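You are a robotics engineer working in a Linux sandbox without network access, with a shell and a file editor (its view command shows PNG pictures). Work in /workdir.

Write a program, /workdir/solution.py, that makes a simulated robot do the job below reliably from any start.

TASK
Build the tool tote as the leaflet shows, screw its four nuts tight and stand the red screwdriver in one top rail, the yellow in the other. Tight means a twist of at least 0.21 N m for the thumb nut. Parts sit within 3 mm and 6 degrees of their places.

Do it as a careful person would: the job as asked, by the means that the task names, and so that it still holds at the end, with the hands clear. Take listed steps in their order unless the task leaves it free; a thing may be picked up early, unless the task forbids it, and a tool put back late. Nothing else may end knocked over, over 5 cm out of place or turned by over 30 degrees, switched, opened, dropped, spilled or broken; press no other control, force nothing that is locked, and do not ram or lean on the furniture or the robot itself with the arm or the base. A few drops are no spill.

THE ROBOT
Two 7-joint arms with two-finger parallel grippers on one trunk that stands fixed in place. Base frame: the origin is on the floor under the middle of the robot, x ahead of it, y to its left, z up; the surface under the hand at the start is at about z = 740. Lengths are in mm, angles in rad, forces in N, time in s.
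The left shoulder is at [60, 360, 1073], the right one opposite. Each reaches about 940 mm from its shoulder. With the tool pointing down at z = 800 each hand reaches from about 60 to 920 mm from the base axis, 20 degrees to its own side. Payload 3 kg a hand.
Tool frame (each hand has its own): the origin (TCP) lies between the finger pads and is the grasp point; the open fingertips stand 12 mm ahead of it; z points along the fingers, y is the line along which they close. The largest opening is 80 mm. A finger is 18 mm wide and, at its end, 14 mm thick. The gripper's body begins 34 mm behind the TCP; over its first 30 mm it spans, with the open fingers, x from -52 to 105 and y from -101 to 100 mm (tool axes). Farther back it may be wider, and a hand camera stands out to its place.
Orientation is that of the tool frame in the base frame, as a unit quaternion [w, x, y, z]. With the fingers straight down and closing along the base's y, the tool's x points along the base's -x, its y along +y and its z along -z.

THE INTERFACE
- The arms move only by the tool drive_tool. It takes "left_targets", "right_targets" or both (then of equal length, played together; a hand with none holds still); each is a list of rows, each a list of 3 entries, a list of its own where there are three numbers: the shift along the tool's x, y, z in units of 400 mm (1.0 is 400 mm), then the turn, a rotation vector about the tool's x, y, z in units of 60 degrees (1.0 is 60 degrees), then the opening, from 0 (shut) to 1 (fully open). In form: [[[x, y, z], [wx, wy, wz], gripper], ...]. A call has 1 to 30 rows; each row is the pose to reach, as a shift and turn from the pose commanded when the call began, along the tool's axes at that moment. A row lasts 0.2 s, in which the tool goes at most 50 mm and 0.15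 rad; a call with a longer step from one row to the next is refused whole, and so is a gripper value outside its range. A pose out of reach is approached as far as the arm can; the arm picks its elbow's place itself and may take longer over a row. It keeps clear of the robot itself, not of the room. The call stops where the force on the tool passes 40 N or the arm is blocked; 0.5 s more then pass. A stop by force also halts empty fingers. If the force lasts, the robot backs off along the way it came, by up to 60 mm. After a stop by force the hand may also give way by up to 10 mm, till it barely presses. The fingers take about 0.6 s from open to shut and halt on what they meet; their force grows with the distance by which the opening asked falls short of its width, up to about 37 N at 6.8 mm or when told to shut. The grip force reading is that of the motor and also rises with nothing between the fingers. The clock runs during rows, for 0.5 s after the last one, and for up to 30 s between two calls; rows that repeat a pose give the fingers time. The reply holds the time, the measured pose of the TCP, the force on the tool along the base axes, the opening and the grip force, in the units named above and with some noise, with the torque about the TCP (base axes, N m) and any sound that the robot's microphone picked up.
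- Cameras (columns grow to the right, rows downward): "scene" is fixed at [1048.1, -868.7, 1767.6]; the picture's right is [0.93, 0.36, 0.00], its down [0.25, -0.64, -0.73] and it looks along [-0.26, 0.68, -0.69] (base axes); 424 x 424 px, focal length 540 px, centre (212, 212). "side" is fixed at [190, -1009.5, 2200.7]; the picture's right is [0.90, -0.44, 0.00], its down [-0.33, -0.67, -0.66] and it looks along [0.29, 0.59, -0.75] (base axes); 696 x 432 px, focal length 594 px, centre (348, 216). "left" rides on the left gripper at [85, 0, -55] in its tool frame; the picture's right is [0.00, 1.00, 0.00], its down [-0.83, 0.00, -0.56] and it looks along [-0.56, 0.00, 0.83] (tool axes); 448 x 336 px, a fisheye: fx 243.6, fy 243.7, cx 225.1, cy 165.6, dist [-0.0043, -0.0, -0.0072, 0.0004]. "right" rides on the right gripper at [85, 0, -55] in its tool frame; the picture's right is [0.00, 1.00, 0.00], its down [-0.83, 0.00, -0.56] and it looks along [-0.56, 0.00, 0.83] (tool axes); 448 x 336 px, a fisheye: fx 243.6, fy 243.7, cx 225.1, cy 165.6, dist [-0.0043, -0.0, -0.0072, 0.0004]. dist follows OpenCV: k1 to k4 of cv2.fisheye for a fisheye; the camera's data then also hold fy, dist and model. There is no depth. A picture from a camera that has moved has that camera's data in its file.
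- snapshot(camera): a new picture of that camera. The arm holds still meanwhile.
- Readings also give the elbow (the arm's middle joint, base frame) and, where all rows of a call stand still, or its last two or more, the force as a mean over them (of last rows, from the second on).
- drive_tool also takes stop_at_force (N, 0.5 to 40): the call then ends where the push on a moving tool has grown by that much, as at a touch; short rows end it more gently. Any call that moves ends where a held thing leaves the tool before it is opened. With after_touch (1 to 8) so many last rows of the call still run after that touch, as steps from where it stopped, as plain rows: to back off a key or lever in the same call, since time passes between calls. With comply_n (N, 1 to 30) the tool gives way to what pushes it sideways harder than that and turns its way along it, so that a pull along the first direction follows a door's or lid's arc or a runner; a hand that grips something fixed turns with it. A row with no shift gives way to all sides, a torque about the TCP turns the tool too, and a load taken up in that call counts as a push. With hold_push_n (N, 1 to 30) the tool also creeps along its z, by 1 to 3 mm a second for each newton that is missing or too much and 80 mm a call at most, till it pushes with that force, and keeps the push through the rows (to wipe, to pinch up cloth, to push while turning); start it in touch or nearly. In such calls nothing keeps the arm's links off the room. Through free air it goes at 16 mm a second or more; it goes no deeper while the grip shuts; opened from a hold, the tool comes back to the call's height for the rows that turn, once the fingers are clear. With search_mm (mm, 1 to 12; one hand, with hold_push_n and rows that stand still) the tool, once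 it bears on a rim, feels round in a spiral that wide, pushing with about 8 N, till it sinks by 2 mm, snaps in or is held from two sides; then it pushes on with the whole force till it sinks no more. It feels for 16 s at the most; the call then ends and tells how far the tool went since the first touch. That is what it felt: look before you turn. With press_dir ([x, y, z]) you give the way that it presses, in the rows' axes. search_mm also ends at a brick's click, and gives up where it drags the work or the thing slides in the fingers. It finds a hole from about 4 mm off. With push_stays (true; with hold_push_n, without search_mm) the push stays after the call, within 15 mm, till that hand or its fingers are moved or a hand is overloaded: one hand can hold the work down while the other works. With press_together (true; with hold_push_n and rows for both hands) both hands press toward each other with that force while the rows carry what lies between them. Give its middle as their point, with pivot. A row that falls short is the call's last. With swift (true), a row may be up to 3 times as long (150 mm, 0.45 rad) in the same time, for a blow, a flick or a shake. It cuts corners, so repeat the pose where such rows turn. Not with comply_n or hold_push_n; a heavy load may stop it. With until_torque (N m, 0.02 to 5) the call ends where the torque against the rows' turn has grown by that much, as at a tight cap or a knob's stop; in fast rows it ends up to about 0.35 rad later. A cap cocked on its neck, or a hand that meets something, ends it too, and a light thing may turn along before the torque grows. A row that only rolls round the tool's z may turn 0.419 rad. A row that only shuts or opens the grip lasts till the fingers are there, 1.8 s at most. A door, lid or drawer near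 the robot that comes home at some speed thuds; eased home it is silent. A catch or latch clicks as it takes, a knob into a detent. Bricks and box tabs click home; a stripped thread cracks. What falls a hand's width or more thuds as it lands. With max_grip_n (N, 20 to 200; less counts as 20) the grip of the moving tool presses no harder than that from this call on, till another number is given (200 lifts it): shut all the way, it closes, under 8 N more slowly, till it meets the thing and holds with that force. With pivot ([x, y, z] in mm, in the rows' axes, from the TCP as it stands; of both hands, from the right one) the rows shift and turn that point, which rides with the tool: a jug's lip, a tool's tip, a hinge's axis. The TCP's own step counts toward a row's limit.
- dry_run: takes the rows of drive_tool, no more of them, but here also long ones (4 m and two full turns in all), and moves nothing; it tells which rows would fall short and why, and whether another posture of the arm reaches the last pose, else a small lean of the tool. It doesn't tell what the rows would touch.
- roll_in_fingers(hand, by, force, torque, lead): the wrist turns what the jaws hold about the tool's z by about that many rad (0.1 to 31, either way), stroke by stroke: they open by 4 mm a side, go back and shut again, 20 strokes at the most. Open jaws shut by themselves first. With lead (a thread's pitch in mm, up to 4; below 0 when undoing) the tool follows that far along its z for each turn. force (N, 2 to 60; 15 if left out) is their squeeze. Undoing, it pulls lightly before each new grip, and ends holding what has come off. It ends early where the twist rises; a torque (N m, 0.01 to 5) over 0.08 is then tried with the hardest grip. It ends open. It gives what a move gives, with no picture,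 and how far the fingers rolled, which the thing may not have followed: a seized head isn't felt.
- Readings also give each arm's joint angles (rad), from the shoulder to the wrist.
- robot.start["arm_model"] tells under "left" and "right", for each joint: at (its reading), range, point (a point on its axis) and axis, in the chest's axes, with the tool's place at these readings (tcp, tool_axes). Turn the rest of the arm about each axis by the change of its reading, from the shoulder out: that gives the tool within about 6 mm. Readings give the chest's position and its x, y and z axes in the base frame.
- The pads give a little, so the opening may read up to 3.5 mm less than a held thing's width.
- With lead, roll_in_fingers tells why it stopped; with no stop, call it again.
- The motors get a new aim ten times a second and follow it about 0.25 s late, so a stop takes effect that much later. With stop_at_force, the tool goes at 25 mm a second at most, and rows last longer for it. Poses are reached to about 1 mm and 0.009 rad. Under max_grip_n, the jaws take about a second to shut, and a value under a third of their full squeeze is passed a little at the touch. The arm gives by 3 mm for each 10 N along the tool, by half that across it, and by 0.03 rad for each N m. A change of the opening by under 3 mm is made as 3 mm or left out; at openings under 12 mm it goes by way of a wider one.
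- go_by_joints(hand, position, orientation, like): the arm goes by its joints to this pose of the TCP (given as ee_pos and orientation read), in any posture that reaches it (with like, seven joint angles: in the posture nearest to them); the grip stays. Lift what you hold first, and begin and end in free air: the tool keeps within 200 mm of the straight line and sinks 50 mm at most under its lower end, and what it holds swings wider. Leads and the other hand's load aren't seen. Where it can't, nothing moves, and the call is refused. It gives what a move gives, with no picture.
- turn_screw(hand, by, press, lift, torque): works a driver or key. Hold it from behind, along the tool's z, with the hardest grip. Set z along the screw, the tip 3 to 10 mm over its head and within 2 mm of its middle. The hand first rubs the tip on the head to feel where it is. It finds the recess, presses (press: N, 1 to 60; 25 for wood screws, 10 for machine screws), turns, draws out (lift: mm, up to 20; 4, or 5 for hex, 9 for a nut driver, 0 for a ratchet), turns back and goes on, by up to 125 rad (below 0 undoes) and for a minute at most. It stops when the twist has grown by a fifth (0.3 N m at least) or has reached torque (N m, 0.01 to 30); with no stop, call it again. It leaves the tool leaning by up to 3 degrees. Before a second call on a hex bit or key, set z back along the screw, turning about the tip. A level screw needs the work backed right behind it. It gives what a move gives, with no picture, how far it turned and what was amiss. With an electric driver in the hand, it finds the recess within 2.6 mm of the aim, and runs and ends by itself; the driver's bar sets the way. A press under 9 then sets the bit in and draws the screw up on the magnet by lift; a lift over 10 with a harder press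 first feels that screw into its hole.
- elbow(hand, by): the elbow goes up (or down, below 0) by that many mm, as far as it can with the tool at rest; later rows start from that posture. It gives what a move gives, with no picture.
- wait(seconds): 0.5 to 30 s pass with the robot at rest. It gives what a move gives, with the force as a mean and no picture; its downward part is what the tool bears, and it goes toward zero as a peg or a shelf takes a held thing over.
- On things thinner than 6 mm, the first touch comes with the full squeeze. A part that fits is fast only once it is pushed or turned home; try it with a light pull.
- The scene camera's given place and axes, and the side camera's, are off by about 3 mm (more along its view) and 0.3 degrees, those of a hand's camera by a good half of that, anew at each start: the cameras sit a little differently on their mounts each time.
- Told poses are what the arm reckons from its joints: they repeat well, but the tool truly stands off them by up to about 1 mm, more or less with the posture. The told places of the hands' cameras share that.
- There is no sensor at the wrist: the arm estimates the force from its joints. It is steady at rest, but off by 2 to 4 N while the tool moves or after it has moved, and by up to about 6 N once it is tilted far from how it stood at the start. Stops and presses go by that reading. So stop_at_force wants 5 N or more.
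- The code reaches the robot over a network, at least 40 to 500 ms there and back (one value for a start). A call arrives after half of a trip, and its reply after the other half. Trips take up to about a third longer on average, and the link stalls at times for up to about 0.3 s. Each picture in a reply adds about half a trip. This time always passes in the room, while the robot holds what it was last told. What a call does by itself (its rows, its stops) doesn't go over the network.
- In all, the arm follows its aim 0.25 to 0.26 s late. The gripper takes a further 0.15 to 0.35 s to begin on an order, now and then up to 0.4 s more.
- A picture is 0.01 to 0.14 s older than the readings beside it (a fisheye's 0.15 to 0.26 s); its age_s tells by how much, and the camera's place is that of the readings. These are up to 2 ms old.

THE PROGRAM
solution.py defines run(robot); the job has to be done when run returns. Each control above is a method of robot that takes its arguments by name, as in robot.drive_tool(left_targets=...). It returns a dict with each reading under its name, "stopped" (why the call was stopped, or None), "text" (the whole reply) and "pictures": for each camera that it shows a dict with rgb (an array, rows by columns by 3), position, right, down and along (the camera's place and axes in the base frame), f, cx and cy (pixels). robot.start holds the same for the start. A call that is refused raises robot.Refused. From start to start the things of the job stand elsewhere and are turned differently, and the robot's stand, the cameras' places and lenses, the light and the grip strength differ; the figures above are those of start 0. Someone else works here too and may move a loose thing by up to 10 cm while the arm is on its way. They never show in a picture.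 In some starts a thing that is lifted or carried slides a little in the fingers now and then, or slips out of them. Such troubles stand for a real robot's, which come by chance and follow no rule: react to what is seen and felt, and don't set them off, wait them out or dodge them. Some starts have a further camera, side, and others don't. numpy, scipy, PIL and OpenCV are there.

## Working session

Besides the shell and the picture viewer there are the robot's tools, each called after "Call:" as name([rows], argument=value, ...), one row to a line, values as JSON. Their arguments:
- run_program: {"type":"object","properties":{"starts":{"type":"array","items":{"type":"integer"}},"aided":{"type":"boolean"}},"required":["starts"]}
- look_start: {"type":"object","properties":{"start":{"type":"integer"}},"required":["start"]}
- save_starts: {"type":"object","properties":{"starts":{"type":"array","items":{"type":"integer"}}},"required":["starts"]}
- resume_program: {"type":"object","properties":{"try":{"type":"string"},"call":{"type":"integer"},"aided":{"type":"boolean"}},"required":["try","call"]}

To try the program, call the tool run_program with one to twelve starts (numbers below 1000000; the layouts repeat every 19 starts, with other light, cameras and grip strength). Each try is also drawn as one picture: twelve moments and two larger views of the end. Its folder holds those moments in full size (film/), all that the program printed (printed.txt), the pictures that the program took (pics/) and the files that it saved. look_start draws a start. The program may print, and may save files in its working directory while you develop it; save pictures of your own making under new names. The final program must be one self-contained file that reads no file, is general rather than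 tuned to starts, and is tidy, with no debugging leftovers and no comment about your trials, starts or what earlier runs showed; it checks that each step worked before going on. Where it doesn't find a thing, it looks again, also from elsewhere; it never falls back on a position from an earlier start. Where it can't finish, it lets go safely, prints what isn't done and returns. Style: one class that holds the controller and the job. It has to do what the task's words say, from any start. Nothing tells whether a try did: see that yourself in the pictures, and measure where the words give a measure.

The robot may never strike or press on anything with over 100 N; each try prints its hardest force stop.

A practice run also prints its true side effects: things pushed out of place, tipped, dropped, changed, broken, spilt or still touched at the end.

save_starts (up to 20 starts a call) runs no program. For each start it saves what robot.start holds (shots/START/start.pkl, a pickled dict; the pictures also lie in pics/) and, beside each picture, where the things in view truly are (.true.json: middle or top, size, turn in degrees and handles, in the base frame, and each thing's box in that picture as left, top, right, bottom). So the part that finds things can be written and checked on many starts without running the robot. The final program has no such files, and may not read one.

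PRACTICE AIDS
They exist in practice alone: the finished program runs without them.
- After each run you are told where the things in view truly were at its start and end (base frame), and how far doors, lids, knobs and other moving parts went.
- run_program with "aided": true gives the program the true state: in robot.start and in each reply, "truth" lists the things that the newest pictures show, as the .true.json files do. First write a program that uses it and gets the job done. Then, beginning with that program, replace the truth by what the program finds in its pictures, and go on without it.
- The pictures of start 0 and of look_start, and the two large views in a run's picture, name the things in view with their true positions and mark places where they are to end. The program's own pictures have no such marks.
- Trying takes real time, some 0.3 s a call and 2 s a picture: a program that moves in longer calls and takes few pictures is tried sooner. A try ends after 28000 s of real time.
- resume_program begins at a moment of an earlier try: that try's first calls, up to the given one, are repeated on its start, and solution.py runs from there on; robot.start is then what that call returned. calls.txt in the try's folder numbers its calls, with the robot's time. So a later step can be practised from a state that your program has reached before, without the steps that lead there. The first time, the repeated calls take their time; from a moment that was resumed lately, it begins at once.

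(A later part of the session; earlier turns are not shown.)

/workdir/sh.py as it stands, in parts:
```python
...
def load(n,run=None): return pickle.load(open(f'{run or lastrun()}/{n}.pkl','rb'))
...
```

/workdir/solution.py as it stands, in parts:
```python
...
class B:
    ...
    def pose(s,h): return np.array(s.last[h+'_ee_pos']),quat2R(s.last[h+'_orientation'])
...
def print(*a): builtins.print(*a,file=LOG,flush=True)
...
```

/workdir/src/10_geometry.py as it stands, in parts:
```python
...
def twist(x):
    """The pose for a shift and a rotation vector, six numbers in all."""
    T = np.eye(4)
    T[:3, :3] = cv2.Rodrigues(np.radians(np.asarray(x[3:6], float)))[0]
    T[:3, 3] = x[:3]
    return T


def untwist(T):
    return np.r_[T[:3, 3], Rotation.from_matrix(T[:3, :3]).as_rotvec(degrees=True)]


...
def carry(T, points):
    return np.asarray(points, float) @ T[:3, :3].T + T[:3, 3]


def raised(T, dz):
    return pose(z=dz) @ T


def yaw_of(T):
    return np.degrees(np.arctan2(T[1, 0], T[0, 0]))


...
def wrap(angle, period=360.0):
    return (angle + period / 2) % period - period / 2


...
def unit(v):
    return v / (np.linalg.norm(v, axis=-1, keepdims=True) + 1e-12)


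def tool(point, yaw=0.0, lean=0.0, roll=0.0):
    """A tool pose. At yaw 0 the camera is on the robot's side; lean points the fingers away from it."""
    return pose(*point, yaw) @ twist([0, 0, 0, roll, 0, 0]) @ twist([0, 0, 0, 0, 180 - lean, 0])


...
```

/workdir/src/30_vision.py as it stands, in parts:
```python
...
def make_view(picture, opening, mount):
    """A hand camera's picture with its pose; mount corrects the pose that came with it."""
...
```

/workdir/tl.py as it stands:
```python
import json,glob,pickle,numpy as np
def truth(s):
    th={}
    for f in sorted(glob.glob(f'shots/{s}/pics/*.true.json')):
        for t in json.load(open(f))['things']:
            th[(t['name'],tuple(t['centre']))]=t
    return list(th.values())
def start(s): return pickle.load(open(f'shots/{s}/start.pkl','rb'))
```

```bash
cd /workdir && python -c "
from tl import *
s=start(3)
print([k for k in s])
import pprint
print(s['arm_model']['left'])
p=s['pictures']['left']; print({k:v for k,v in p.items() if k!='rgb'})
print(truth(3)[0])
for t in truth(3): print(t['name'],t.get('size'),t.get('foot_top_z'))
" | cut -c1-1500; python - <<'E'
import pickle,cv2,numpy as np
ims=[cv2.resize(pickle.load(open(f'/workdir/runs/003_start0/{n}.pkl','rb'))[0]['rgb'][:,:,::-1],None,fx=1.5,fy=1.5,interpolation=cv2.INTER_CUBIC) for n in ['rack0','rack1','rack3','rack4']]
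cv2.imwrite('/workdir/v/a.png',np.vstack([np.hstack(ims[:2]),np.hstack(ims[2:])]))
E
```

```text
['stopped', 'text', 'time_s', 'left_ee_pos', 'left_orientation', 'left_wrist_force', 'left_torque', 'left_gripper_width', 'left_grip_force', 'left_joint angles', 'left_elbow', 'right_ee_pos', 'right_orientation', 'right_wrist_force', 'right_torque', 'right_gripper_width', 'right_grip_force', 'right_joint angles', 'right_elbow', 'chest position', 'chest axes', 'pictures', 'arm_model']
{'at': [0.20106, -0.21415, 0.1295, 2.15583, 0.02897, 1.19991, 0.31625], 'range': [[-2.86234, 2.86234], [-1.72788, 1.72788], [-2.86234, 2.86234], [0.10472, 3.03687], [-2.86234, 2.86234], [-0.57596, 3.12414], [-3.64774, 2.07694]], 'point': [[60.0, 360.0, 0.0], [60.0, 360.0, 0.0], [-5.8, 373.4, 308.8], [70.4, 347.0, 326.2], [438.0, 223.9, 263.3], [438.0, 223.9, 263.3], [521.5, 196.6, 156.1]], 'axis': [[0.0, 0.0, -1.0], [0.1996, 0.9799, 0.0], [0.2083, -0.0424, -0.9771], [0.3216, 0.9465, 0.0275], [-0.8851, 0.2902, 0.3638], [0.3118, 0.9502, 0.0005], [0.0012, -0.0009, 1.0]], 'slides': [False, False, False, False, False, False, False], 'tcp': [521.4, 196.7, 56.1], 'tool_axes': [[-1.0, 0.0008, 0.0012], [0.0008, 1.0, 0.0009], [-0.0012, 0.0009, -1.0]]}
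{'position': array([ 435.2,  196.8, 1184.2]), 'right': array([0.0015, 1.    , 0.0013]), 'down': array([ 0.8281, -0.002 ,  0.5605]), 'along': array([ 5.605e-01,  2.000e-04, -8.281e-01]), 'f': 243.6, 'cx': 225.1, 'cy': 165.6, 'fy': 243.7, 'dist': array([-0.0043, -0.    , -0.0072,  0.0004]), 'model': 'fisheye', 'age_s': 0.195}
{'name': 'tote floor', 'centre': [720.0, 44.0, 793.0], 'size': [274.0, 164.0, 107.0], 'yaw': 175.0, 'tilt': 0, 'foot_top_z': [740.0, 847.0], 'box': [294, 156, 397, 234]}
tote floor [274.0, 164.0, 107.0] [740.0, 847.0]
slotted corner post [30.0, 30.0, 74.0] [740.0, 814.0]
slotted corner post [30.0, 30.0, 74.0] [740.0, 814.0]
slotted corner post [30.0, 30.0, 74.0] [740.0, 814.0]
slotted corner post [30.0, 30.0, 74.0] [740.0, 814.0]
long side board [214.0, 6.0, 70.0] [746.0, 816.0]
short end board [104.0, 6.0, 70.0] [746.0, 816.0]
notched divider [111.0, 6.0, 74.0] [746.0, 819.0]
long side board [214.0, 6.0, 70.0] [746.0, 816.0]
short end board [104.0, 6.0, 70.0] [746.0, 816.0]
notched divider [111.0, 6.0, 74.0] [746.0, 819.0]
handle board [180.0, 9.0, 148.0] [746.0, 894.0]
top rail [52.0, 150.0, 10.0] [740.0, 750.0]
short screwdriver [27.0, 27.0, 134.0] [745.0, 879.0]
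top rail [52.0, 150.0, 10.0] [740.0, 750.0]
short screwdriver [27.0, 27.0, 134.0] [745.0, 879.0]
```

View /workdir/v/a.png

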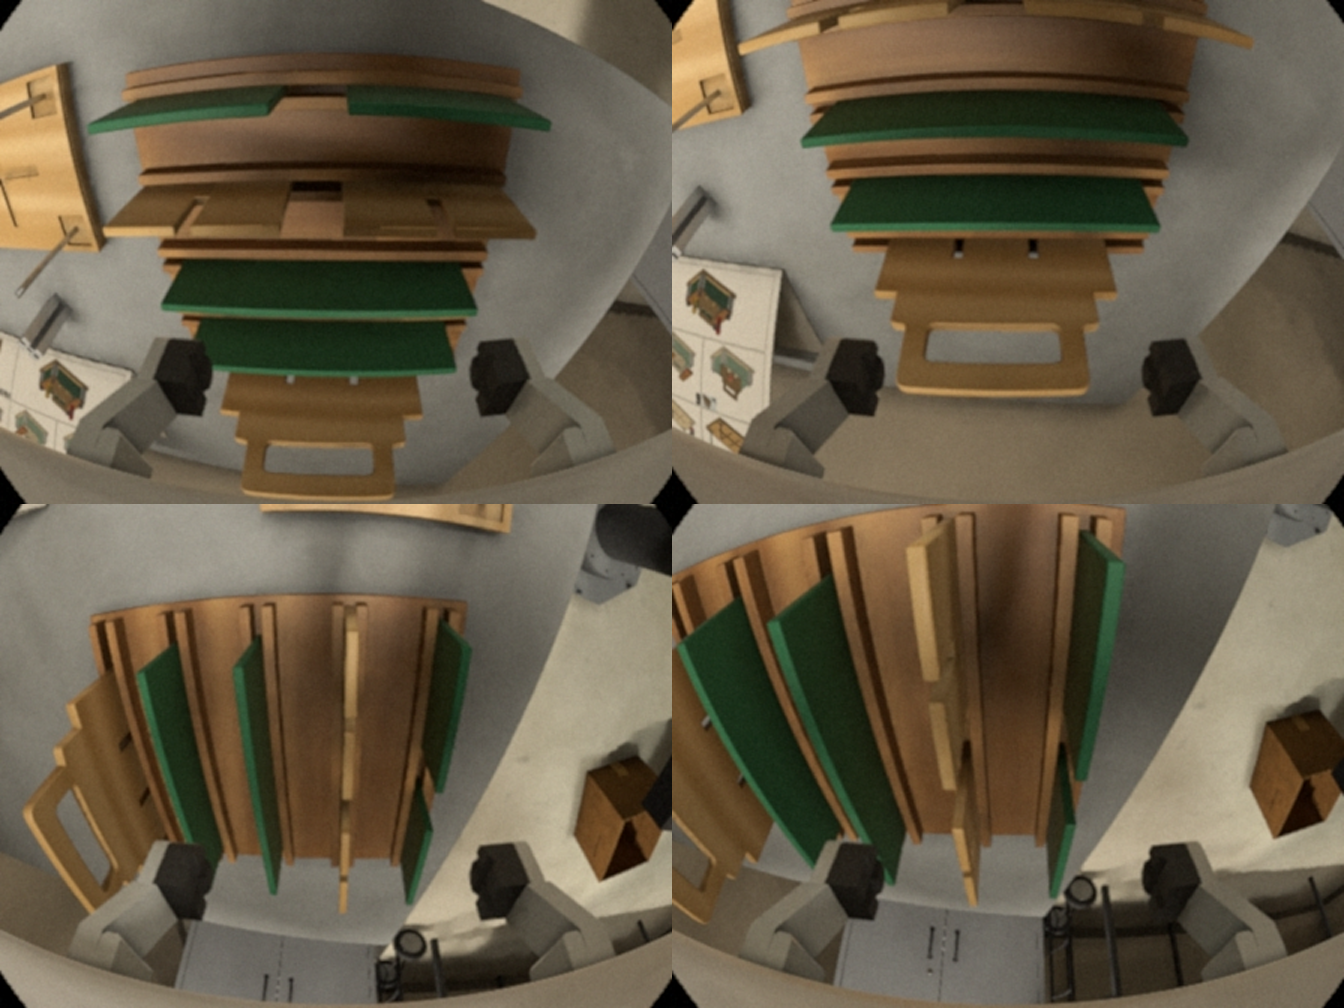

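```bash
cd /workdir && cat > src/40_paths.py <<'E'
# ---------------------------------------------------------------- reach and paths

UPPER_ARM, FOREARM, WRIST_OFFSET, WRIST_TO_TCP = 326.6, 392.8, 88.0, 207.0
LAST_JOINT = (-209.0, 119.0)


def posture(shoulder, T):
    """With the elbow up: the mm that the arm could still stretch at T, and the degrees left in its last joint."""
    z = T[:3, 2]
    flange = T[:3, 3] - WRIST_TO_TCP * z - shoulder
    forearm = unit(flange * (1, 1, 0))
    for _ in range(3):
        outward = unit(forearm - (forearm @ z) * z)
        wrist = flange - WRIST_OFFSET * outward
        span = np.linalg.norm(wrist)
        dip = np.arccos(np.clip((FOREARM ** 2 + span ** 2 - UPPER_ARM ** 2) / (2 * FOREARM * span), -1, 1)) + 0.21
        pitch = min(np.arcsin(wrist[2] / span) - dip, 0.0)
        pitch = max(pitch, np.arcsin(z[2]) + 0.2)
        forearm = np.cos(pitch) * unit(wrist * (1, 1, 0)) + np.sin(pitch) * UP
    last = np.degrees(np.arctan2(outward @ T[:3, 1], -outward @ T[:3, 0]))
    middle, half = np.mean(LAST_JOINT), np.ptp(LAST_JOINT) / 2
    return UPPER_ARM + FOREARM - span, half - abs(wrap(last - middle))


def split(shoulder, T):
    """A tool pose as place, swing from upright, and a yaw that keeps within the last joint's range."""
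    axis = np.cross(-UP, T[:3, 2])
    swing = unit(axis) * np.degrees(np.arctan2(np.linalg.norm(axis), -T[2, 2]))
    upright = twist([0, 0, 0, *-swing]) @ T @ inv(tool((0, 0, 0)))
    arm = T[:3, 3] - WRIST_TO_TCP * T[:3, 2] - shoulder
    middle = np.degrees(np.arctan2(arm[1], arm[0])) - np.mean(LAST_JOINT)
    return np.r_[T[:3, 3], swing, middle + wrap(yaw_of(upright) - middle)]


def between(shoulder, A, B, step=40.0, turn=7.5):
    """Tool poses from A to B, evenly spaced."""
    a, b = split(shoulder, A), split(shoulder, B)
    change = b - a
    n = int(max(np.linalg.norm(change[:3]) / step, (np.linalg.norm(change[3:6]) + abs(change[6])) / turn)) + 1
    return [twist(x[:6]) @ tool((0, 0, 0), x[6]) for x in np.linspace(a, b, n + 1)[1:]]


E
cat > src/50_arms.py <<'E'
# ---------------------------------------------------------------- the job

HANDS = ("left", "right")


class Trouble(Exception):
    """A step did not go as planned."""


class ToteBuilder:
    def __init__(self, robot):
        self.robot = robot
        self.now = robot.start
        chest = np.eye(4)
        chest[:3, :3], chest[:3, 3] = np.array(self.now["chest axes"]).T, self.now["chest position"]
        self.shoulder = {h: carry(chest, robot.start["arm_model"][h]["point"][1]) for h in HANDS}
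        self.aim = {h: self.tcp(h) for h in HANDS}
        self.opening = {h: 80.0 for h in HANDS}
        self.mount = {h: np.eye(4) for h in HANDS}

    # ------------------------------------------------------------ the arms

    def tcp(self, hand):
        w, *xyz = self.now[hand + "_orientation"]
        T = pose(*self.now[hand + "_ee_pos"])
        T[:3, :3] = Rotation.from_quat([*xyz, w]).as_matrix()
        return T

    def width(self, hand):
        return self.now[hand + "_gripper_width"]

    def force(self, hand):
        return np.array(self.now[hand + "_wrist_force"])

    def drive(self, hand, path, **options):
        """Take the tool through the poses, one to a row. Tells why the robot stopped, if it did."""
        for first in range(0, len(path), 20):
            part = path[first:first + 20]
            steps = [untwist(inv(self.aim[hand]) @ T) for T in part]
            rows = [[(s[:3] / 400).tolist(), (s[3:] / 60).tolist(), self.opening[hand] / 80] for s in steps]
            self.now = self.robot.drive_tool(**{hand + "_targets": rows}, **options)
            self.aim[hand] = self.tcp(hand) if self.now["stopped"] else part[-1]
            if self.now["stopped"]:
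                return self.now["stopped"]
        return None

    def move(self, hand, T, step=40.0, turn=7.5, rest=0, **options):
        path = between(self.shoulder[hand], self.aim[hand], T, step, turn)
        return self.drive(hand, path + [T] * rest, **options)

    def grip(self, hand, opening):
        self.opening[hand] = float(opening)
        self.drive(hand, [self.aim[hand]] * 2)
        return self.width(hand)

    def look(self, hand):
        picture = self.robot.snapshot(camera=hand)["pictures"][hand]
        view = make_view(picture, self.width(hand), self.mount[hand])
        view.tool = self.tcp(hand)
        return view

E
cat > src/dev.txt <<'E'


# ======================================================================= dev
import builtins, pickle, time, traceback
np.set_printoptions(precision=2, suppress=True, linewidth=200)
LOG = open('log.txt', 'w')
def log(*a): builtins.print(*a, file=LOG, flush=True)
class Spy:
    def __init__(s, robot): s.r = robot; s.start = robot.start; s.Refused = robot.Refused; s.n = 0; s.last = robot.start; s.truth = {}; s.k = 0
    def __getattr__(s, name):
        def call(**kw):
            r = getattr(s.r, name)(**kw); s.n += 1
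            if name == 'snapshot':
                cam = kw['camera']
                pickle.dump((r['pictures'][cam], cam, {k: v for k, v in s.last.items() if k not in ('pictures', 'arm_model')}, r.get('truth')), open(f'p{s.k:03d}.pkl', 'wb'))
                log(f'  #{s.n} pic {s.k} {cam}'); s.k += 1; s.shot = r
                return r
            if name == 'dry_run': return r
            s.last = r
            h = kw.get('hand') or ('left' if 'left_targets' in kw else 'right')
            extra = [l for l in r['text'].split('\n') if not l.startswith(('left', 'right', 'time_s', 'chest', 'truth')) or ' hand ' in l]
            o = {k: (len(v) if k.endswith('targets') else v) for k, v in kw.items() if k != 'hand'}
            log(f"  #{s.n} t={r['time_s']} {name[:5]} {h[0]} {list(o.values())} p={r[h+'_ee_pos']} F={r[h+'_wrist_force']} T={r[h+'_torque']} w={r[h+'_gripper_width']} g={r[h+'_grip_force']}", r['stopped'] or '', *extra)
            return r
        return call
E
cat > mk.sh <<'E'
#!/bin/bash
# mk.sh [tail]  -> dev build with src/dev.txt + tail ; mk.sh final -> clean build
cd /workdir
if [ "$1" = final ]; then cat src/*.py > solution.py; else cat src/*.py src/dev.txt $1 > solution.py; fi
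python -m py_compile solution.py && wc -l solution.py
E
chmod +x mk.sh; mkdir -p x; cat > x/e1.txt <<'E'
def tp(t): return pose(t['centre'][0], t['centre'][1], t['foot_top_z'][0], t['yaw'])
def run(robot):
    robot = Spy(robot); b = ToteBuilder(robot); h = 'right'
    tr = robot.start['truth']
    F = tp([t for t in tr if 'floor' in t['name']][0])
    P = sorted([tp(t) for t in tr if 'post' in t['name']], key=lambda T: np.linalg.norm(T[:3, 3] - b.shoulder[h]))
    b.move('left', tool((450, 450, 1100)))
    # floor views
    c = F[:3, 3]; V = []
    for yaw, d, z in ((0, 60, 930), (90, 60, 930), (180, 100, 930), (-60, 60, 930), (30, 100, 880)):
        p = c - pose(yaw=yaw)[:3, :3] @ (d, 0, 0) - (30, 30, 0); p[2] = z
        b.move(h, tool(p, yaw), rest=2); V.append(b.look(h))
    V.append(b.look(h))
    for v in V:
        T, q, s = fit(SHAPES['floor'], F, [v], [3, 3, 3, .3, .3, 1]); log(untwist(inv(F) @ T), round(q, 2))
    F = fit(SHAPES['floor'], F, V, [3, 3, 3, .1, .1, 1])[0]
    rods = sorted([F @ pose(x, y, SUNK) for x, y in RODS], key=lambda T: np.linalg.norm(T[:3, 3] - b.shoulder[h]))
    for post, rod in list(zip(P, rods))[:2]:
        yaw = wrap(yaw_of(post), 90)
        b.move(h, raised(b.aim[h], 960 - b.aim[h][2, 3]))
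        G = tool(post[:3, 3] + (0, 0, 66), yaw)
        b.opening[h] = 60
        b.move(h, raised(G, 154)); b.move(h, raised(G, 45), rest=2); v = b.look(h)
        T, q, s = fit(SHAPES['post'], post, [v], [3, 3, 1, .1, .1, 2]); log('post', untwist(inv(post) @ T), q, s)
        b.move(h, G, rest=2, stop_at_force=10); b.look(h)
        b.grip(h, 0); b.look(h); b.grip(h, 0)
        held = inv(b.tcp(h)) @ post; held[:2, 3] = 0
        b.move(h, raised(G, 154), rest=2); b.look(h)
        yaw = wrap(yaw_of(rod), 90)
        G = tool(rod[:3, 3] + (0, 0, 66), yaw)
        b.move(h, raised(G, 142)); b.move(h, raised(G, 125), rest=2); b.look(h)
        b.move(h, raised(G, 100), rest=2); b.look(h); log('err', untwist(inv(raised(G, 100)) @ b.tcp(h)))
        if b.move(h, raised(G, 75), step=5, stop_at_force=6):
            b.look(h)
            b.drive(h, [b.aim[h]] * 5, hold_push_n=8, search_mm=4); b.aim[h] = b.tcp(h)
            G[:2, 3] = b.aim[h][:2, 3]
        b.look(h)
        b.move(h, raised(G, -3), step=10, stop_at_force=8); log('depth', b.tcp(h)[2, 3] - G[2, 3]); b.look(h)
        b.grip(h, 60); b.look(h)
        b.move(h, raised(G, 60), rest=2); b.look(h)
    # drag
    b.move(h, G, stop_at_force=10); b.grip(h, 0)
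    D = pose(-30, 20) @ F @ pose(yaw=20) @ inv(F)
    b.move(h, D @ G, step=10, turn=3, rest=2); b.look(h)
    b.grip(h, 60); b.move(h, raised(D @ G, 120), rest=2); v = b.look(h)
    T, q, s = fit(SHAPES['floor'], D @ F, [v], [3, 3, 3, .3, .3, 2]); log(untwist(inv(D @ F) @ T), round(q, 2))
E
./mk.sh x/e1.txt
```

```text
566 solution.py
```

Call:
run_program(starts=[15,16,10], aided=true)

```text
start 15: the program ran to its end; ended at 84 s after 68 calls; force stops 0; side effects: none; picture: runs/007_start15/film.png
truly, at the start (base frame, mm): tote floor middle [705.0, 18.0, 793.0], turned -86.0 degrees; slotted corner post middle [761.0, -348.0, 777.0], turned -98.0 degrees; slotted corner post middle [580.0, -133.0, 777.0], turned -79.0 degrees; slotted corner post middle [864.0, -149.0, 777.0], turned -126.0 degrees; slotted corner post middle [672.0, -407.0, 777.0], turned -94.0 degrees; long side board middle [742.0, 342.0, 781.0], turned -78.0 degrees; short end board middle [634.0, 247.0, 781.0], turned -78.0 degrees; notched divider middle [696.0, 259.0, 783.0], turned -78.0 degrees; long side board middle [803.0, 356.0, 781.0], turned -78.0 degrees; short end board middle [604.0, 384.0, 781.0], turned -78.0 degrees; notched divider middle [665.0, 399.0, 783.0], turned -78.0 degrees; handle board middle [865.0, 369.0, 820.0], turned -78.0 degrees; top rail middle [735.0, -191.0, 745.0], turned 79.0 degrees; short screwdriver middle [929.0, -360.0, 812.0], turned -96.0 degrees; top rail middle [723.0, -282.0, 745.0], turned -89.0 degrees; short screwdriver middle [939.0, -272.0, 812.0], turned -96.0 degrees
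truly, at the end (base frame, mm): tote floor middle [671.0, 32.0, 793.0], turned -69.0 degrees; slotted corner post middle [761.0, -348.0, 777.0], turned -98.0 degrees; slotted corner post middle [655.0, -97.0, 791.0], turned -70.0 degrees; slotted corner post middle [864.0, -149.0, 777.0], turned -126.0 degrees; slotted corner post middle [574.0, 118.0, 791.0], turned -68.0 degrees; long side board middle [742.0, 342.0, 781.0], turned -78.0 degrees; short end board middle [634.0, 247.0, 781.0], turned -78.0 degrees; notched divider middle [696.0, 259.0, 783.0], turned -78.0 degrees; long side board middle [803.0, 356.0, 781.0], turned -78.0 degrees; short end board middle [604.0, 384.0, 781.0], turned -78.0 degrees; notched divider middle [665.0, 399.0, 783.0], turned -78.0 degrees; handle board middle [865.0, 369.0, 820.0], turned -78.0 degrees; top rail middle [735.0, -191.0, 745.0], turned 79.0 degrees; short screwdriver middle [929.0, -360.0, 812.0], turned -96.0 degrees; top rail middle [723.0, -282.0, 745.0], turned -89.0 degrees; short screwdriver middle [939.0, -272.0, 812.0], turned -96.0 degrees

start 16: the program ran to its end; ended at 91 s after 68 calls; force stops 0; side effects: none; picture: runs/007_start16/film.png
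truly, at the start (base frame, mm): tote floor middle [705.0, 59.0, 793.0], turned 14.0 degrees; slotted corner post middle [593.0, -344.0, 777.0], turned -168.0 degrees; slotted corner post middle [577.0, -216.0, 777.0], turned -6.0 degrees; slotted corner post middle [679.0, -443.0, 777.0], turned 164.0 degrees; slotted corner post middle [618.0, -137.0, 777.0], turned 64.0 degrees; long side board middle [710.0, 360.0, 781.0], turned -94.0 degrees; short end board middle [580.0, 298.0, 781.0], turned -94.0 degrees; notched divider middle [643.0, 292.0, 783.0], turned -94.0 degrees; long side board middle [773.0, 356.0, 781.0], turned -94.0 degrees; short end board middle [589.0, 438.0, 781.0], turned -94.0 degrees; notched divider middle [652.0, 436.0, 783.0], turned -94.0 degrees; handle board middle [836.0, 352.0, 820.0], turned -94.0 degrees; top rail middle [749.0, -115.0, 745.0], turned 89.0 degrees; short screwdriver middle [929.0, -311.0, 812.0], turned -90.0 degrees; top rail middle [715.0, -250.0, 745.0], turned 145.0 degrees; short screwdriver middle [929.0, -223.0, 812.0], turned -90.0 degrees
truly, at the end (base frame, mm): tote floor middle [676.0, 70.0, 793.0], turned 30.0 degrees; slotted corner post middle [593.0, -344.0, 777.0], turned -168.0 degrees; slotted corner post middle [547.0, 64.0, 791.0], turned 32.0 degrees; slotted corner post middle [679.0, -443.0, 777.0], turned 164.0 degrees; slotted corner post middle [618.0, -137.0, 777.0], turned 64.0 degrees; long side board middle [710.0, 360.0, 781.0], turned -94.0 degrees; short end board middle [580.0, 298.0, 781.0], turned -94.0 degrees; notched divider middle [643.0, 292.0, 783.0], turned -94.0 degrees; long side board middle [773.0, 356.0, 781.0], turned -94.0 degrees; short end board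 middle [589.0, 438.0, 781.0], turned -94.0 degrees; notched divider middle [652.0, 436.0, 783.0], turned -94.0 degrees; handle board middle [836.0, 352.0, 820.0], turned -94.0 degrees; top rail middle [749.0, -115.0, 745.0], turned 89.0 degrees; short screwdriver middle [929.0, -311.0, 812.0], turned -90.0 degrees; top rail middle [715.0, -250.0, 745.0], turned 145.0 degrees; short screwdriver middle [929.0, -223.0, 812.0], turned -90.0 degrees

start 10: the program ran to its end; ended at 85 s after 69 calls; force stops 0; side effects: none; picture: runs/007_start10/film.png
truly, at the start (base frame, mm): tote floor middle [730.0, 150.0, 793.0], turned -90.0 degrees; slotted corner post middle [679.0, -78.0, 777.0], turned 157.0 degrees; slotted corner post middle [638.0, -293.0, 777.0], turned -124.0 degrees; slotted corner post middle [736.0, -240.0, 777.0], turned 173.0 degrees; slotted corner post middle [667.0, -224.0, 777.0], turned 103.0 degrees; long side board middle [763.0, 471.0, 781.0], turned -85.0 degrees; short end board middle [643.0, 391.0, 781.0], turned -85.0 degrees; notched divider middle [706.0, 394.0, 783.0], turned -85.0 degrees; long side board middle [826.0, 476.0, 781.0], turned -85.0 degrees; short end board middle [632.0, 530.0, 781.0], turned -85.0 degrees; notched divider middle [694.0, 537.0, 783.0], turned -85.0 degrees; handle board middle [889.0, 481.0, 820.0], turned -85.0 degrees; top rail middle [573.0, 215.0, 745.0], turned -176.0 degrees; short screwdriver middle [831.0, -189.0, 812.0], turned -104.0 degrees; top rail middle [590.0, -141.0, 745.0], turned 170.0 degrees; short screwdriver middle [852.0, -104.0, 812.0], turned -104.0 degrees
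truly, at the end (base frame, mm): tote floor middle [730.0, 150.0, 793.0], turned -90.0 degrees; slotted corner post middle [679.0, -78.0, 777.0], turned 157.0 degrees; slotted corner post middle [638.0, -293.0, 777.0], turned -124.0 degrees; slotted corner post middle [736.0, -240.0, 777.0], turned 173.0 degrees; slotted corner post middle [667.0, -224.0, 777.0], turned 103.0 degrees; long side board middle [763.0, 471.0, 781.0], turned -85.0 degrees; short end board middle [643.0, 391.0, 781.0], turned -85.0 degrees; notched divider middle [706.0, 394.0, 783.0], turned -85.0 degrees; long side board middle [826.0, 476.0, 781.0], turned -85.0 degrees; short end board middle [632.0, 530.0, 781.0], turned -85.0 degrees; notched divider middle [694.0, 537.0, 783.0], turned -85.0 degrees; handle board middle [889.0, 481.0, 820.0], turned -85.0 degrees; top rail middle [573.0, 215.0, 745.0], turned -176.0 degrees; short screwdriver middle [831.0, -189.0, 812.0], turned -104.0 degrees; top rail middle [590.0, -141.0, 745.0], turned 170.0 degrees; short screwdriver middle [852.0, -104.0, 812.0], turned -104.0 degrees
```

```bash
cd /workdir && cut -c1-230 runs/007_start15/log.txt; grep -v '^  #' runs/007_start16/log.txt; grep -v '^  #' runs/007_start10/log.txt
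```

```text
  #1 t=2.0 drive l [7] p=[449.9, 450.0, 1100.4] F=[-1.4, 2.2, 1.6] T=[-0.1, -0.19, 0.16] w=80.0 g=0.0 
  #2 t=4.5 drive r [10] p=[615.0, -11.6, 930.0] F=[0.8, 1.0, -2.2] T=[-0.18, 0.01, -0.1] w=80.0 g=0.0 
  #3 pic 0 right
  #4 t=8.0 drive r [14] p=[675.2, -71.9, 929.6] F=[-0.5, 1.3, -1.5] T=[-0.34, -0.01, -0.03] w=80.0 g=0.1 
  #5 pic 1 right
  #6 t=11.6 drive r [15] p=[774.3, -11.4, 929.8] F=[1.1, 0.8, -0.4] T=[0.01, -0.06, 0.08] w=80.0 g=0.0 
  #7 pic 2 right
  #8 t=16.3 drive r [20] p=[696.3, 19.2, 930.4] F=[0.3, 1.1, -0.8] T=[-0.11, -0.03, -0.06] w=80.0 g=0.0 
  #9 t=19.9 drive r [15] p=[645.3, 40.1, 930.1] F=[1.5, 0.2, -1.3] T=[-0.01, 0.26, -0.08] w=80.0 g=0.1 
  #10 pic 3 right
  #11 t=23.3 drive r [14] p=[588.1, -61.6, 880.5] F=[1.6, 1.7, 0.0] T=[-0.12, 0.13, 0.08] w=80.0 g=0.0 
  #12 pic 4 right
  #13 pic 5 right
[-0.37 -2.32  1.76 -0.13  0.03 -0.36] 0.85
[ 2.54 -0.41  1.37 -0.09 -0.04 -0.38] 0.8
[ 0.2   0.89  1.58  0.17 -0.13 -0.28] 0.88
[-1.49 -0.62  1.89  0.05 -0.04 -0.3 ] 0.86
[ 1.08 -2.17  1.48 -0.16  0.03 -0.31] 0.84
[ 1.11 -2.18  1.51 -0.16  0.03 -0.3 ] 0.86
  #14 t=25.0 drive r [3] p=[588.6, -62.4, 959.3] F=[1.3, 1.0, -1.6] T=[-0.09, 0.19, 0.08] w=80.0 g=0.0 
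  #15 t=26.2 drive r [3] p=[579.8, -132.9, 959.5] F=[0.4, 1.8, -0.8] T=[-0.33, -0.04, 0.01] w=60.0 g=0.2 
  #16 t=27.7 drive r [5] p=[579.8, -132.6, 851.0] F=[0.9, 0.4, -1.4] T=[-0.08, -0.08, -0.12] w=60.0 g=0.0 
  #17 pic 6 right
post [-0.62 -1.03 -0.55 -0.02  0.03 -0.76] 0.7765763401985168 [0.1  0.26 0.28 0.09 0.08 0.29]
  #18 t=30.6 drive r [4, 10] p=[579.4, -133.2, 805.7] F=[2.0, 0.3, -0.6] T=[-0.03, 0.13, 0.22] w=60.0 g=0.2 
  #19 pic 7 right
  #20 t=32.0 drive r [2] p=[579.4, -133.2, 805.8] F=[2.0, 0.3, -0.5] T=[-0.03, 0.12, 0.21] w=29.8 g=40.9 
  #21 pic 8 right
  #22 t=33.0 drive r [2] p=[579.4, -133.2, 805.8] F=[1.9, 0.3, -0.4] T=[-0.03, 0.11, 0.21] w=29.8 g=41.2 
  #23 t=34.8 drive r [6] p=[579.9, -133.2, 959.9] F=[0.8, -0.3, -2.2] T=[0.03, 0.19, 0.04] w=29.8 g=41.0 
  #24 pic 9 right
  #25 t=35.9 drive r [2] p=[651.9, -100.7, 959.1] F=[-0.7, -0.4, -2.5] T=[-0.01, -0.15, 0.04] w=29.8 g=41.5 
  #26 t=37.0 drive r [3] p=[652.1, -100.8, 942.5] F=[0.1, 1.5, -1.8] T=[-0.11, 0.03, 0.05] w=29.8 g=41.2 
  #27 pic 10 right
  #28 t=38.3 drive r [3] p=[652.0, -101.6, 917.4] F=[1.4, 0.7, 0.5] T=[-0.09, 0.11, -0.07] w=29.8 g=41.6 
  #29 pic 11 right
err [ 0.16 -0.33  0.03 -0.12  0.11  0.03]
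  #30 t=40.1 drive r [6, 6] p=[652.4, -101.3, 892.4] F=[-0.6, 0.1, 0.3] T=[-0.22, -0.07, 0.03] w=29.8 g=40.7 
  #31 pic 12 right
  #32 t=44.1 drive r [8, 8] p=[652.6, -101.0, 820.0] F=[-0.3, 1.3, -1.4] T=[-0.17, -0.07, 0.06] w=29.8 g=40.9 stopped in row 8 (right hand): the force on the tool changed by as much as was asked; the commanded pose now lies on the
depth 2.570077958869547
  #33 pic 13 right
  #34 t=45.6 drive r [2] p=[652.6, -101.0, 819.9] F=[-0.2, 1.6, -1.4] T=[-0.14, -0.08, 0.07] w=59.8 g=0.0 
  #35 pic 14 right
  #36 t=47.0 drive r [4] p=[651.3, -101.5, 877.2] F=[0.6, -0.1, -1.5] T=[-0.1, 0.04, -0.06] w=59.8 g=0.1 
  #37 pic 15 right
  #38 t=48.2 drive r [3] p=[651.8, -101.6, 959.7] F=[-0.2, -0.4, -1.8] T=[-0.16, 0.04, -0.05] w=59.8 g=0.1 
  #39 t=50.4 drive r [8] p=[671.8, -406.8, 959.2] F=[1.0, 1.6, -1.7] T=[-0.24, 0.01, -0.05] w=59.8 g=0.0 
  #40 t=51.9 drive r [5] p=[671.3, -407.0, 850.6] F=[0.5, 0.8, -1.5] T=[-0.2, -0.17, 0.04] w=59.8 g=0.0 
  #41 pic 16 right
post [-0.74 -1.16 -0.41 -0.02  0.01  0.03] 0.8479574918746948 [0.1  0.23 0.27 0.09 0.08 0.27]
  #42 t=54.8 drive r [4, 10] p=[671.1, -407.0, 805.7] F=[1.3, 0.9, 1.2] T=[-0.13, 0.05, 0.12] w=59.8 g=0.1 
  #43 pic 17 right
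  #44 t=56.2 drive r [2] p=[671.1, -407.0, 805.7] F=[1.2, 1.2, 1.2] T=[-0.13, 0.05, 0.12] w=29.8 g=40.8 
  #45 pic 18 right
  #46 t=57.2 drive r [2] p=[671.1, -407.0, 805.7] F=[1.3, 1.2, 1.3] T=[-0.14, 0.05, 0.12] w=29.8 g=40.9 
  #47 t=59.0 drive r [6] p=[671.3, -407.6, 959.8] F=[0.5, 1.8, -1.7] T=[-0.21, 0.04, 0.05] w=29.8 g=40.9 
  #48 pic 19 right
  #49 t=62.5 drive r [14] p=[636.1, 128.6, 958.8] F=[-0.1, 0.1, -1.6] T=[-0.14, -0.19, 0.03] w=29.8 g=40.7 
  #50 t=63.7 drive r [3] p=[636.6, 128.0, 942.6] F=[0.2, 1.5, -0.4] T=[-0.27, -0.15, 0.1] w=29.8 g=40.5 
  #51 pic 20 right
  #52 t=64.9 drive r [3] p=[636.4, 128.1, 917.5] F=[0.3, -0.6, -2.9] T=[-0.01, -0.14, 0.02] w=29.8 g=40.9 
  #53 pic 21 right
err [ 0.92 -0.11  0.35 -0.1  -0.35 -0.2 ]
  #54 t=66.7 drive r [6, 6] p=[636.2, 128.1, 892.5] F=[1.2, 0.3, 0.0] T=[-0.31, 0.01, 0.12] w=29.8 g=40.4 
  #55 pic 22 right
  #56 t=71.0 drive r [8, 8] p=[636.1, 128.2, 819.7] F=[0.1, -0.8, -1.5] T=[-0.03, -0.02, 0.15] w=29.8 g=40.8 stopped in row 8 (right hand): the force on the tool changed by as much as was asked; the commanded pose now lies on the 
depth 1.8538021924507575
  #57 pic 23 right
  #58 t=72.4 drive r [2] p=[636.1, 128.2, 819.7] F=[0.3, -0.7, -1.6] T=[-0.02, -0.05, 0.15] w=59.8 g=0.1 
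  #59 pic 24 right
  #60 t=73.8 drive r [4] p=[637.7, 128.1, 877.7] F=[1.0, 1.3, -1.4] T=[-0.23, 0.1, 0.02] w=59.8 g=0.1 
  #61 pic 25 right
  #62 t=76.9 drive r [2, 10] p=[637.5, 127.9, 817.2] F=[2.1, 1.7, 1.2] T=[-0.21, 0.2, -0.02] w=59.8 g=0.0 
  #63 t=78.7 drive r [2] p=[637.4, 127.9, 817.2] F=[1.9, 1.9, 0.9] T=[-0.23, 0.19, -0.01] w=29.8 g=41.4 
  #64 t=81.1 drive r [9] p=[573.5, 118.1, 817.5] F=[2.7, -0.6, -0.8] T=[0.0, 0.24, -0.26] w=29.8 g=40.9 
  #65 pic 26 right
  #66 t=82.5 drive r [2] p=[573.5, 118.1, 817.5] F=[3.0, 0.8, -0.8] T=[-0.01, 0.17, 0.03] w=59.8 g=0.0 
  #67 t=84.3 drive r [6] p=[574.3, 119.0, 938.0] F=[2.0, 0.2, -1.6] T=[-0.12, 0.06, -0.03] w=59.8 g=0.0 
  #68 pic 27 right
[ 3.24 -8.33  1.56 -0.24  0.03 -3.27] 0.78
[-1.58 -1.17  1.18 -0.13  0.22 -0.51] 0.9
[ 0.92 -1.03  1.92 -0.23 -0.07 -0.47] 0.9
[ 1.01  1.61  1.73  0.03 -0.1  -0.52] 0.87
[-2.09  1.21  1.58  0.21  0.2  -0.36] 0.91
[-1.09 -1.54  1.21 -0.14  0.27 -0.48] 0.88
[-1.13 -1.44  1.16 -0.14  0.26 -0.47] 0.88
post [ 0.44  0.59 -0.48  0.05 -0.01 -0.45] 0.8468983769416809 [0.35 0.14 0.28 0.08 0.09 0.3 ]
err [10.37 16.62  0.65  0.01 -0.11  6.61]
depth 5.245245484100906
post [-0.76 -0.96 -0.22 -0.04  0.02 -0.28] 0.8103280663490295 [0.24 0.1  0.27 0.08 0.09 0.27]
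err [-0.52 -0.58 -0.11 -0.13  0.1  -0.06]
depth 1.3120798863648133
[-4.3  -8.88  0.62 -0.28 -0.01 -3.54] 0.8
[-0.12 -0.15  0.83 -0.17  0.   -0.2 ] 0.84
[-2.12  0.18 -0.04 -0.05 -0.07 -0.34] 0.81
[-0.95  0.47  0.31 -0.08 -0.05 -0.45] 0.86
[-0.76  0.09  0.72 -0.13  0.06 -0.15] 0.84
[-2.18  1.03  0.57 -0.06 -0.02 -0.32] 0.84
[-2.21  1.07  0.53 -0.08 -0.02 -0.29] 0.84
post [0. 0. 0. 0. 0. 0.] 0.0 [3.  3.  1.  0.1 0.1 2. ]
err [ 120.17 -298.22    1.13    0.15   -0.   -137.29]
depth -3.6325315144673596
post [ 1.77  0.66 -0.54 -0.01  0.03  0.15] 0.8427290320396423 [0.26 0.59 0.66 0.1  0.09 0.4 ]
err [ 328.07 -217.65    0.59   -0.15    0.   -137.5 ]
depth -3.7922506808828302
[0. 0. 0. 0. 0. 0.] 0.0
```

```bash
cd /workdir && sed -n '20,50p' runs/007_start16/log.txt | cut -c1-520; echo; sed -n '1,32p' runs/007_start10/log.txt | cut -c1-420
```

```text
  #14 t=25.4 drive r [3] p=[575.1, -4.6, 959.9] F=[-0.5, 0.8, 0.4] T=[-0.09, -0.22, 0.19] w=80.0 g=0.1 
  #15 t=27.9 drive r [9] p=[543.0, -326.6, 960.0] F=[-0.4, 1.7, 0.0] T=[-0.16, -0.02, -0.05] w=60.0 g=0.1 
  #16 t=29.5 drive r [5] p=[542.9, -325.5, 850.7] F=[-0.2, -0.6, 0.7] T=[0.06, -0.04, 0.0] w=60.0 g=0.1 
  #17 pic 6 right
post [ 0.44  0.59 -0.48  0.05 -0.01 -0.45] 0.8468983769416809 [0.35 0.14 0.28 0.08 0.09 0.3 ]
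  #18 t=32.5 drive r [4, 10] p=[542.9, -325.5, 805.7] F=[-1.2, -0.1, 0.8] T=[-0.18, -0.08, 0.2] w=60.0 g=0.0 
  #19 pic 7 right
  #20 t=34.5 drive r [2] p=[542.9, -325.5, 805.7] F=[-1.1, 0.0, 0.8] T=[-0.19, -0.08, 0.2] w=0.0 g=21.9 
  #21 pic 8 right
  #22 t=35.7 drive r [2] p=[542.9, -325.5, 805.7] F=[-1.2, 0.0, 0.8] T=[-0.19, -0.08, 0.2] w=0.0 g=21.6 
  #23 t=37.5 drive r [6] p=[542.9, -325.7, 959.6] F=[0.8, 0.0, 0.2] T=[-0.05, 0.09, 0.13] w=0.0 g=21.1 
  #24 pic 9 right
  #25 t=39.9 drive r [8] p=[593.3, -12.5, 960.8] F=[0.2, -0.6, 0.9] T=[0.1, -0.07, 0.02] w=0.0 g=21.3 
  #26 t=41.1 drive r [3] p=[594.0, -12.7, 943.3] F=[0.6, -0.2, 1.7] T=[-0.01, 0.01, 0.24] w=0.0 g=21.5 
  #27 pic 10 right
  #28 t=42.6 drive r [3] p=[593.0, -13.7, 918.1] F=[-0.8, -0.4, 0.0] T=[0.12, -0.23, 0.16] w=0.0 g=21.8 
  #29 pic 11 right
err [10.37 16.62  0.65  0.01 -0.11  6.61]
  #30 t=44.6 drive r [6, 6] p=[593.8, -13.2, 893.6] F=[-1.2, 0.1, 1.4] T=[0.16, -0.1, 0.26] w=0.0 g=22.0 
  #31 pic 12 right
  #32 t=48.5 drive r [8, 8] p=[593.0, -13.0, 824.0] F=[-0.8, -0.4, 0.8] T=[0.0, 0.04, 0.35] w=0.0 g=21.2 stopped in row 8 (right hand): the force on the tool changed by as much as was asked; the commanded pose now lies on the row's line, as far along as the tool got stopped in row 8 (right hand): the force on the tool changed by as much as was asked; the commanded pose now lies on the row's line, as far along as the tool got
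depth 5.245245484100906
  #33 pic 13 right
  #34 t=50.3 drive r [2] p=[593.0, -13.0, 824.1] F=[-0.6, -0.4, 1.0] T=[0.0, 0.06, 0.36] w=60.2 g=0.1 
  #35 pic 14 right
  #36 t=51.9 drive r [4] p=[607.3, -27.1, 879.1] F=[-0.8, -0.7, -0.2] T=[-0.08, -0.18, -0.07] w=60.2 g=0.1 
  #37 pic 15 right
  #38 t=53.3 drive r [3] p=[607.5, -27.6, 959.5] F=[-0.7, -0.1, -0.7] T=[-0.14, -0.19, -0.03] w=60.2 g=0.0 
  #39 t=55.0 drive r [5] p=[578.2, -216.2, 960.5] F=[0.9, 1.7, 0.4] T=[-0.52, 0.15, -0.01] w=60.2 g=0.0 
  #40 t=56.6 drive r [5] p=[578.2, -215.9, 851.5] F=[-0.1, 0.5, 0.8] T=[-0.01, -0.1, 0.1] w=60.2 g=0.0 
  #41 pic 16 right

  #1 t=1.4 drive l [4] p=[449.9, 449.6, 1099.9] F=[0.2, -2.3, -0.3] T=[0.14, -0.13, -0.03] w=80.0 g=0.0 
  #2 t=6.1 drive r [20] p=[638.8, 119.6, 929.4] F=[0.1, -0.9, -1.1] T=[0.07, 0.0, -0.05] w=80.0 g=0.1 
  #3 t=6.9 drive r [1] p=[638.7, 119.5, 929.4] F=[0.0, -0.9, -1.2] T=[0.05, 0.01, -0.06] w=80.0 g=0.0 
  #4 pic 0 right
  #5 t=10.6 drive r [15] p=[699.8, 59.7, 930.0] F=[-2.1, 0.8, -1.9] T=[-0.04, -0.26, -0.02] w=80.0 g=0.0 
  #6 pic 1 right
  #7 t=12.6 drive r [15] p=[732.7, 80.6, 929.3] F=[-0.2, -0.4, -0.6] T=[-0.02, -0.05, -0.03] w=80.0 g=0.0  right hand out of reach, approached as far as the arm can: row 5 (row 5: the arm is stretched; short by 6.0 mm and 0.052 rad)
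  #8 pic 2 right
  #9 t=14.0 drive r [20] p=[730.2, 85.2, 930.6] F=[-1.5, -0.7, -0.4] T=[0.05, -0.17, 0.04] w=80.0 g=0.0  right hand out of reach, approached as far as the arm can: row 2 (row 2: the arm is stretched; short by 3.0 mm and 0.07 rad)
  #10 t=17.6 drive r [15] p=[697.5, 40.9, 929.7] F=[2.0, 0.1, -0.4] T=[-0.08, 0.25, 0.05] w=80.0 g=0.1 
  #11 pic 3 right
  #12 t=21.2 drive r [15] p=[782.2, -38.8, 879.8] F=[0.2, 1.0, -1.4] T=[-0.04, 0.09, 0.0] w=80.0 g=0.0 
  #13 pic 4 right
  #14 pic 5 right
[-0.12 -0.15  0.83 -0.17  0.   -0.2 ] 0.84
[-2.12  0.18 -0.04 -0.05 -0.07 -0.34] 0.81
[-0.95  0.47  0.31 -0.08 -0.05 -0.45] 0.86
[-0.76  0.09  0.72 -0.13  0.06 -0.15] 0.84
[-2.18  1.03  0.57 -0.06 -0.02 -0.32] 0.84
[-2.21  1.07  0.53 -0.08 -0.02 -0.29] 0.84
  #15 t=23.1 drive r [3] p=[782.6, -39.0, 960.1] F=[0.0, 0.1, -2.2] T=[-0.06, -0.04, 0.05] w=80.0 g=0.2 
  #16 t=24.2 drive r [10] p=[794.9, -41.1, 959.4] F=[1.1, 1.1, -2.6] T=[-0.12, 0.09, -0.04] w=60.0 g=0.0  right hand out of reach, approached as far as the arm can: row 1 (row 1: the arm is stretched; short by 23.0 mm and 0.07 rad)
  #17 t=25.8 drive r [5] p=[795.5, -41.5, 850.3] F=[-0.3, -0.2, -0.9] T=[-0.02, -0.15, -0.05] w=60.0 g=0.1 
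  #18 pic 6 right
post [0. 0. 0. 0. 0. 0.] 0.0 [3.  3.  1.  0.1 0.1 2. ]
  #19 t=28.6 drive r [4, 10] p=[795.1, -41.7, 805.5] F=[0.2, -0.6, 0.1] T=[0.01, -0.03, 0.08] w=60.0 g=0.0 
  #20 pic 7 right
  #21 t=30.3 drive r [2] p=[795.1, -41.7, 805.6] F=[0.2, -0.6, 0.1] T=[0.02, -0.04, 0.08] w=0.0 g=21.6 
  #22 pic 8 right
  #23 t=31.4 drive r [2] p=[795.1, -41.7, 805.6] F=[0.2, -0.6, 0.1] T=[0.01, -0.04, 0.09] w=0.0 g=20.8 
  #24 t=33.2 drive r [6] p=[794.8, -41.5, 959.9] F=[1.3, -0.4, -0.9] T=[0.08, 0.12, 0.01] w=0.0 g=21.2 
  #25 pic 9 right
```

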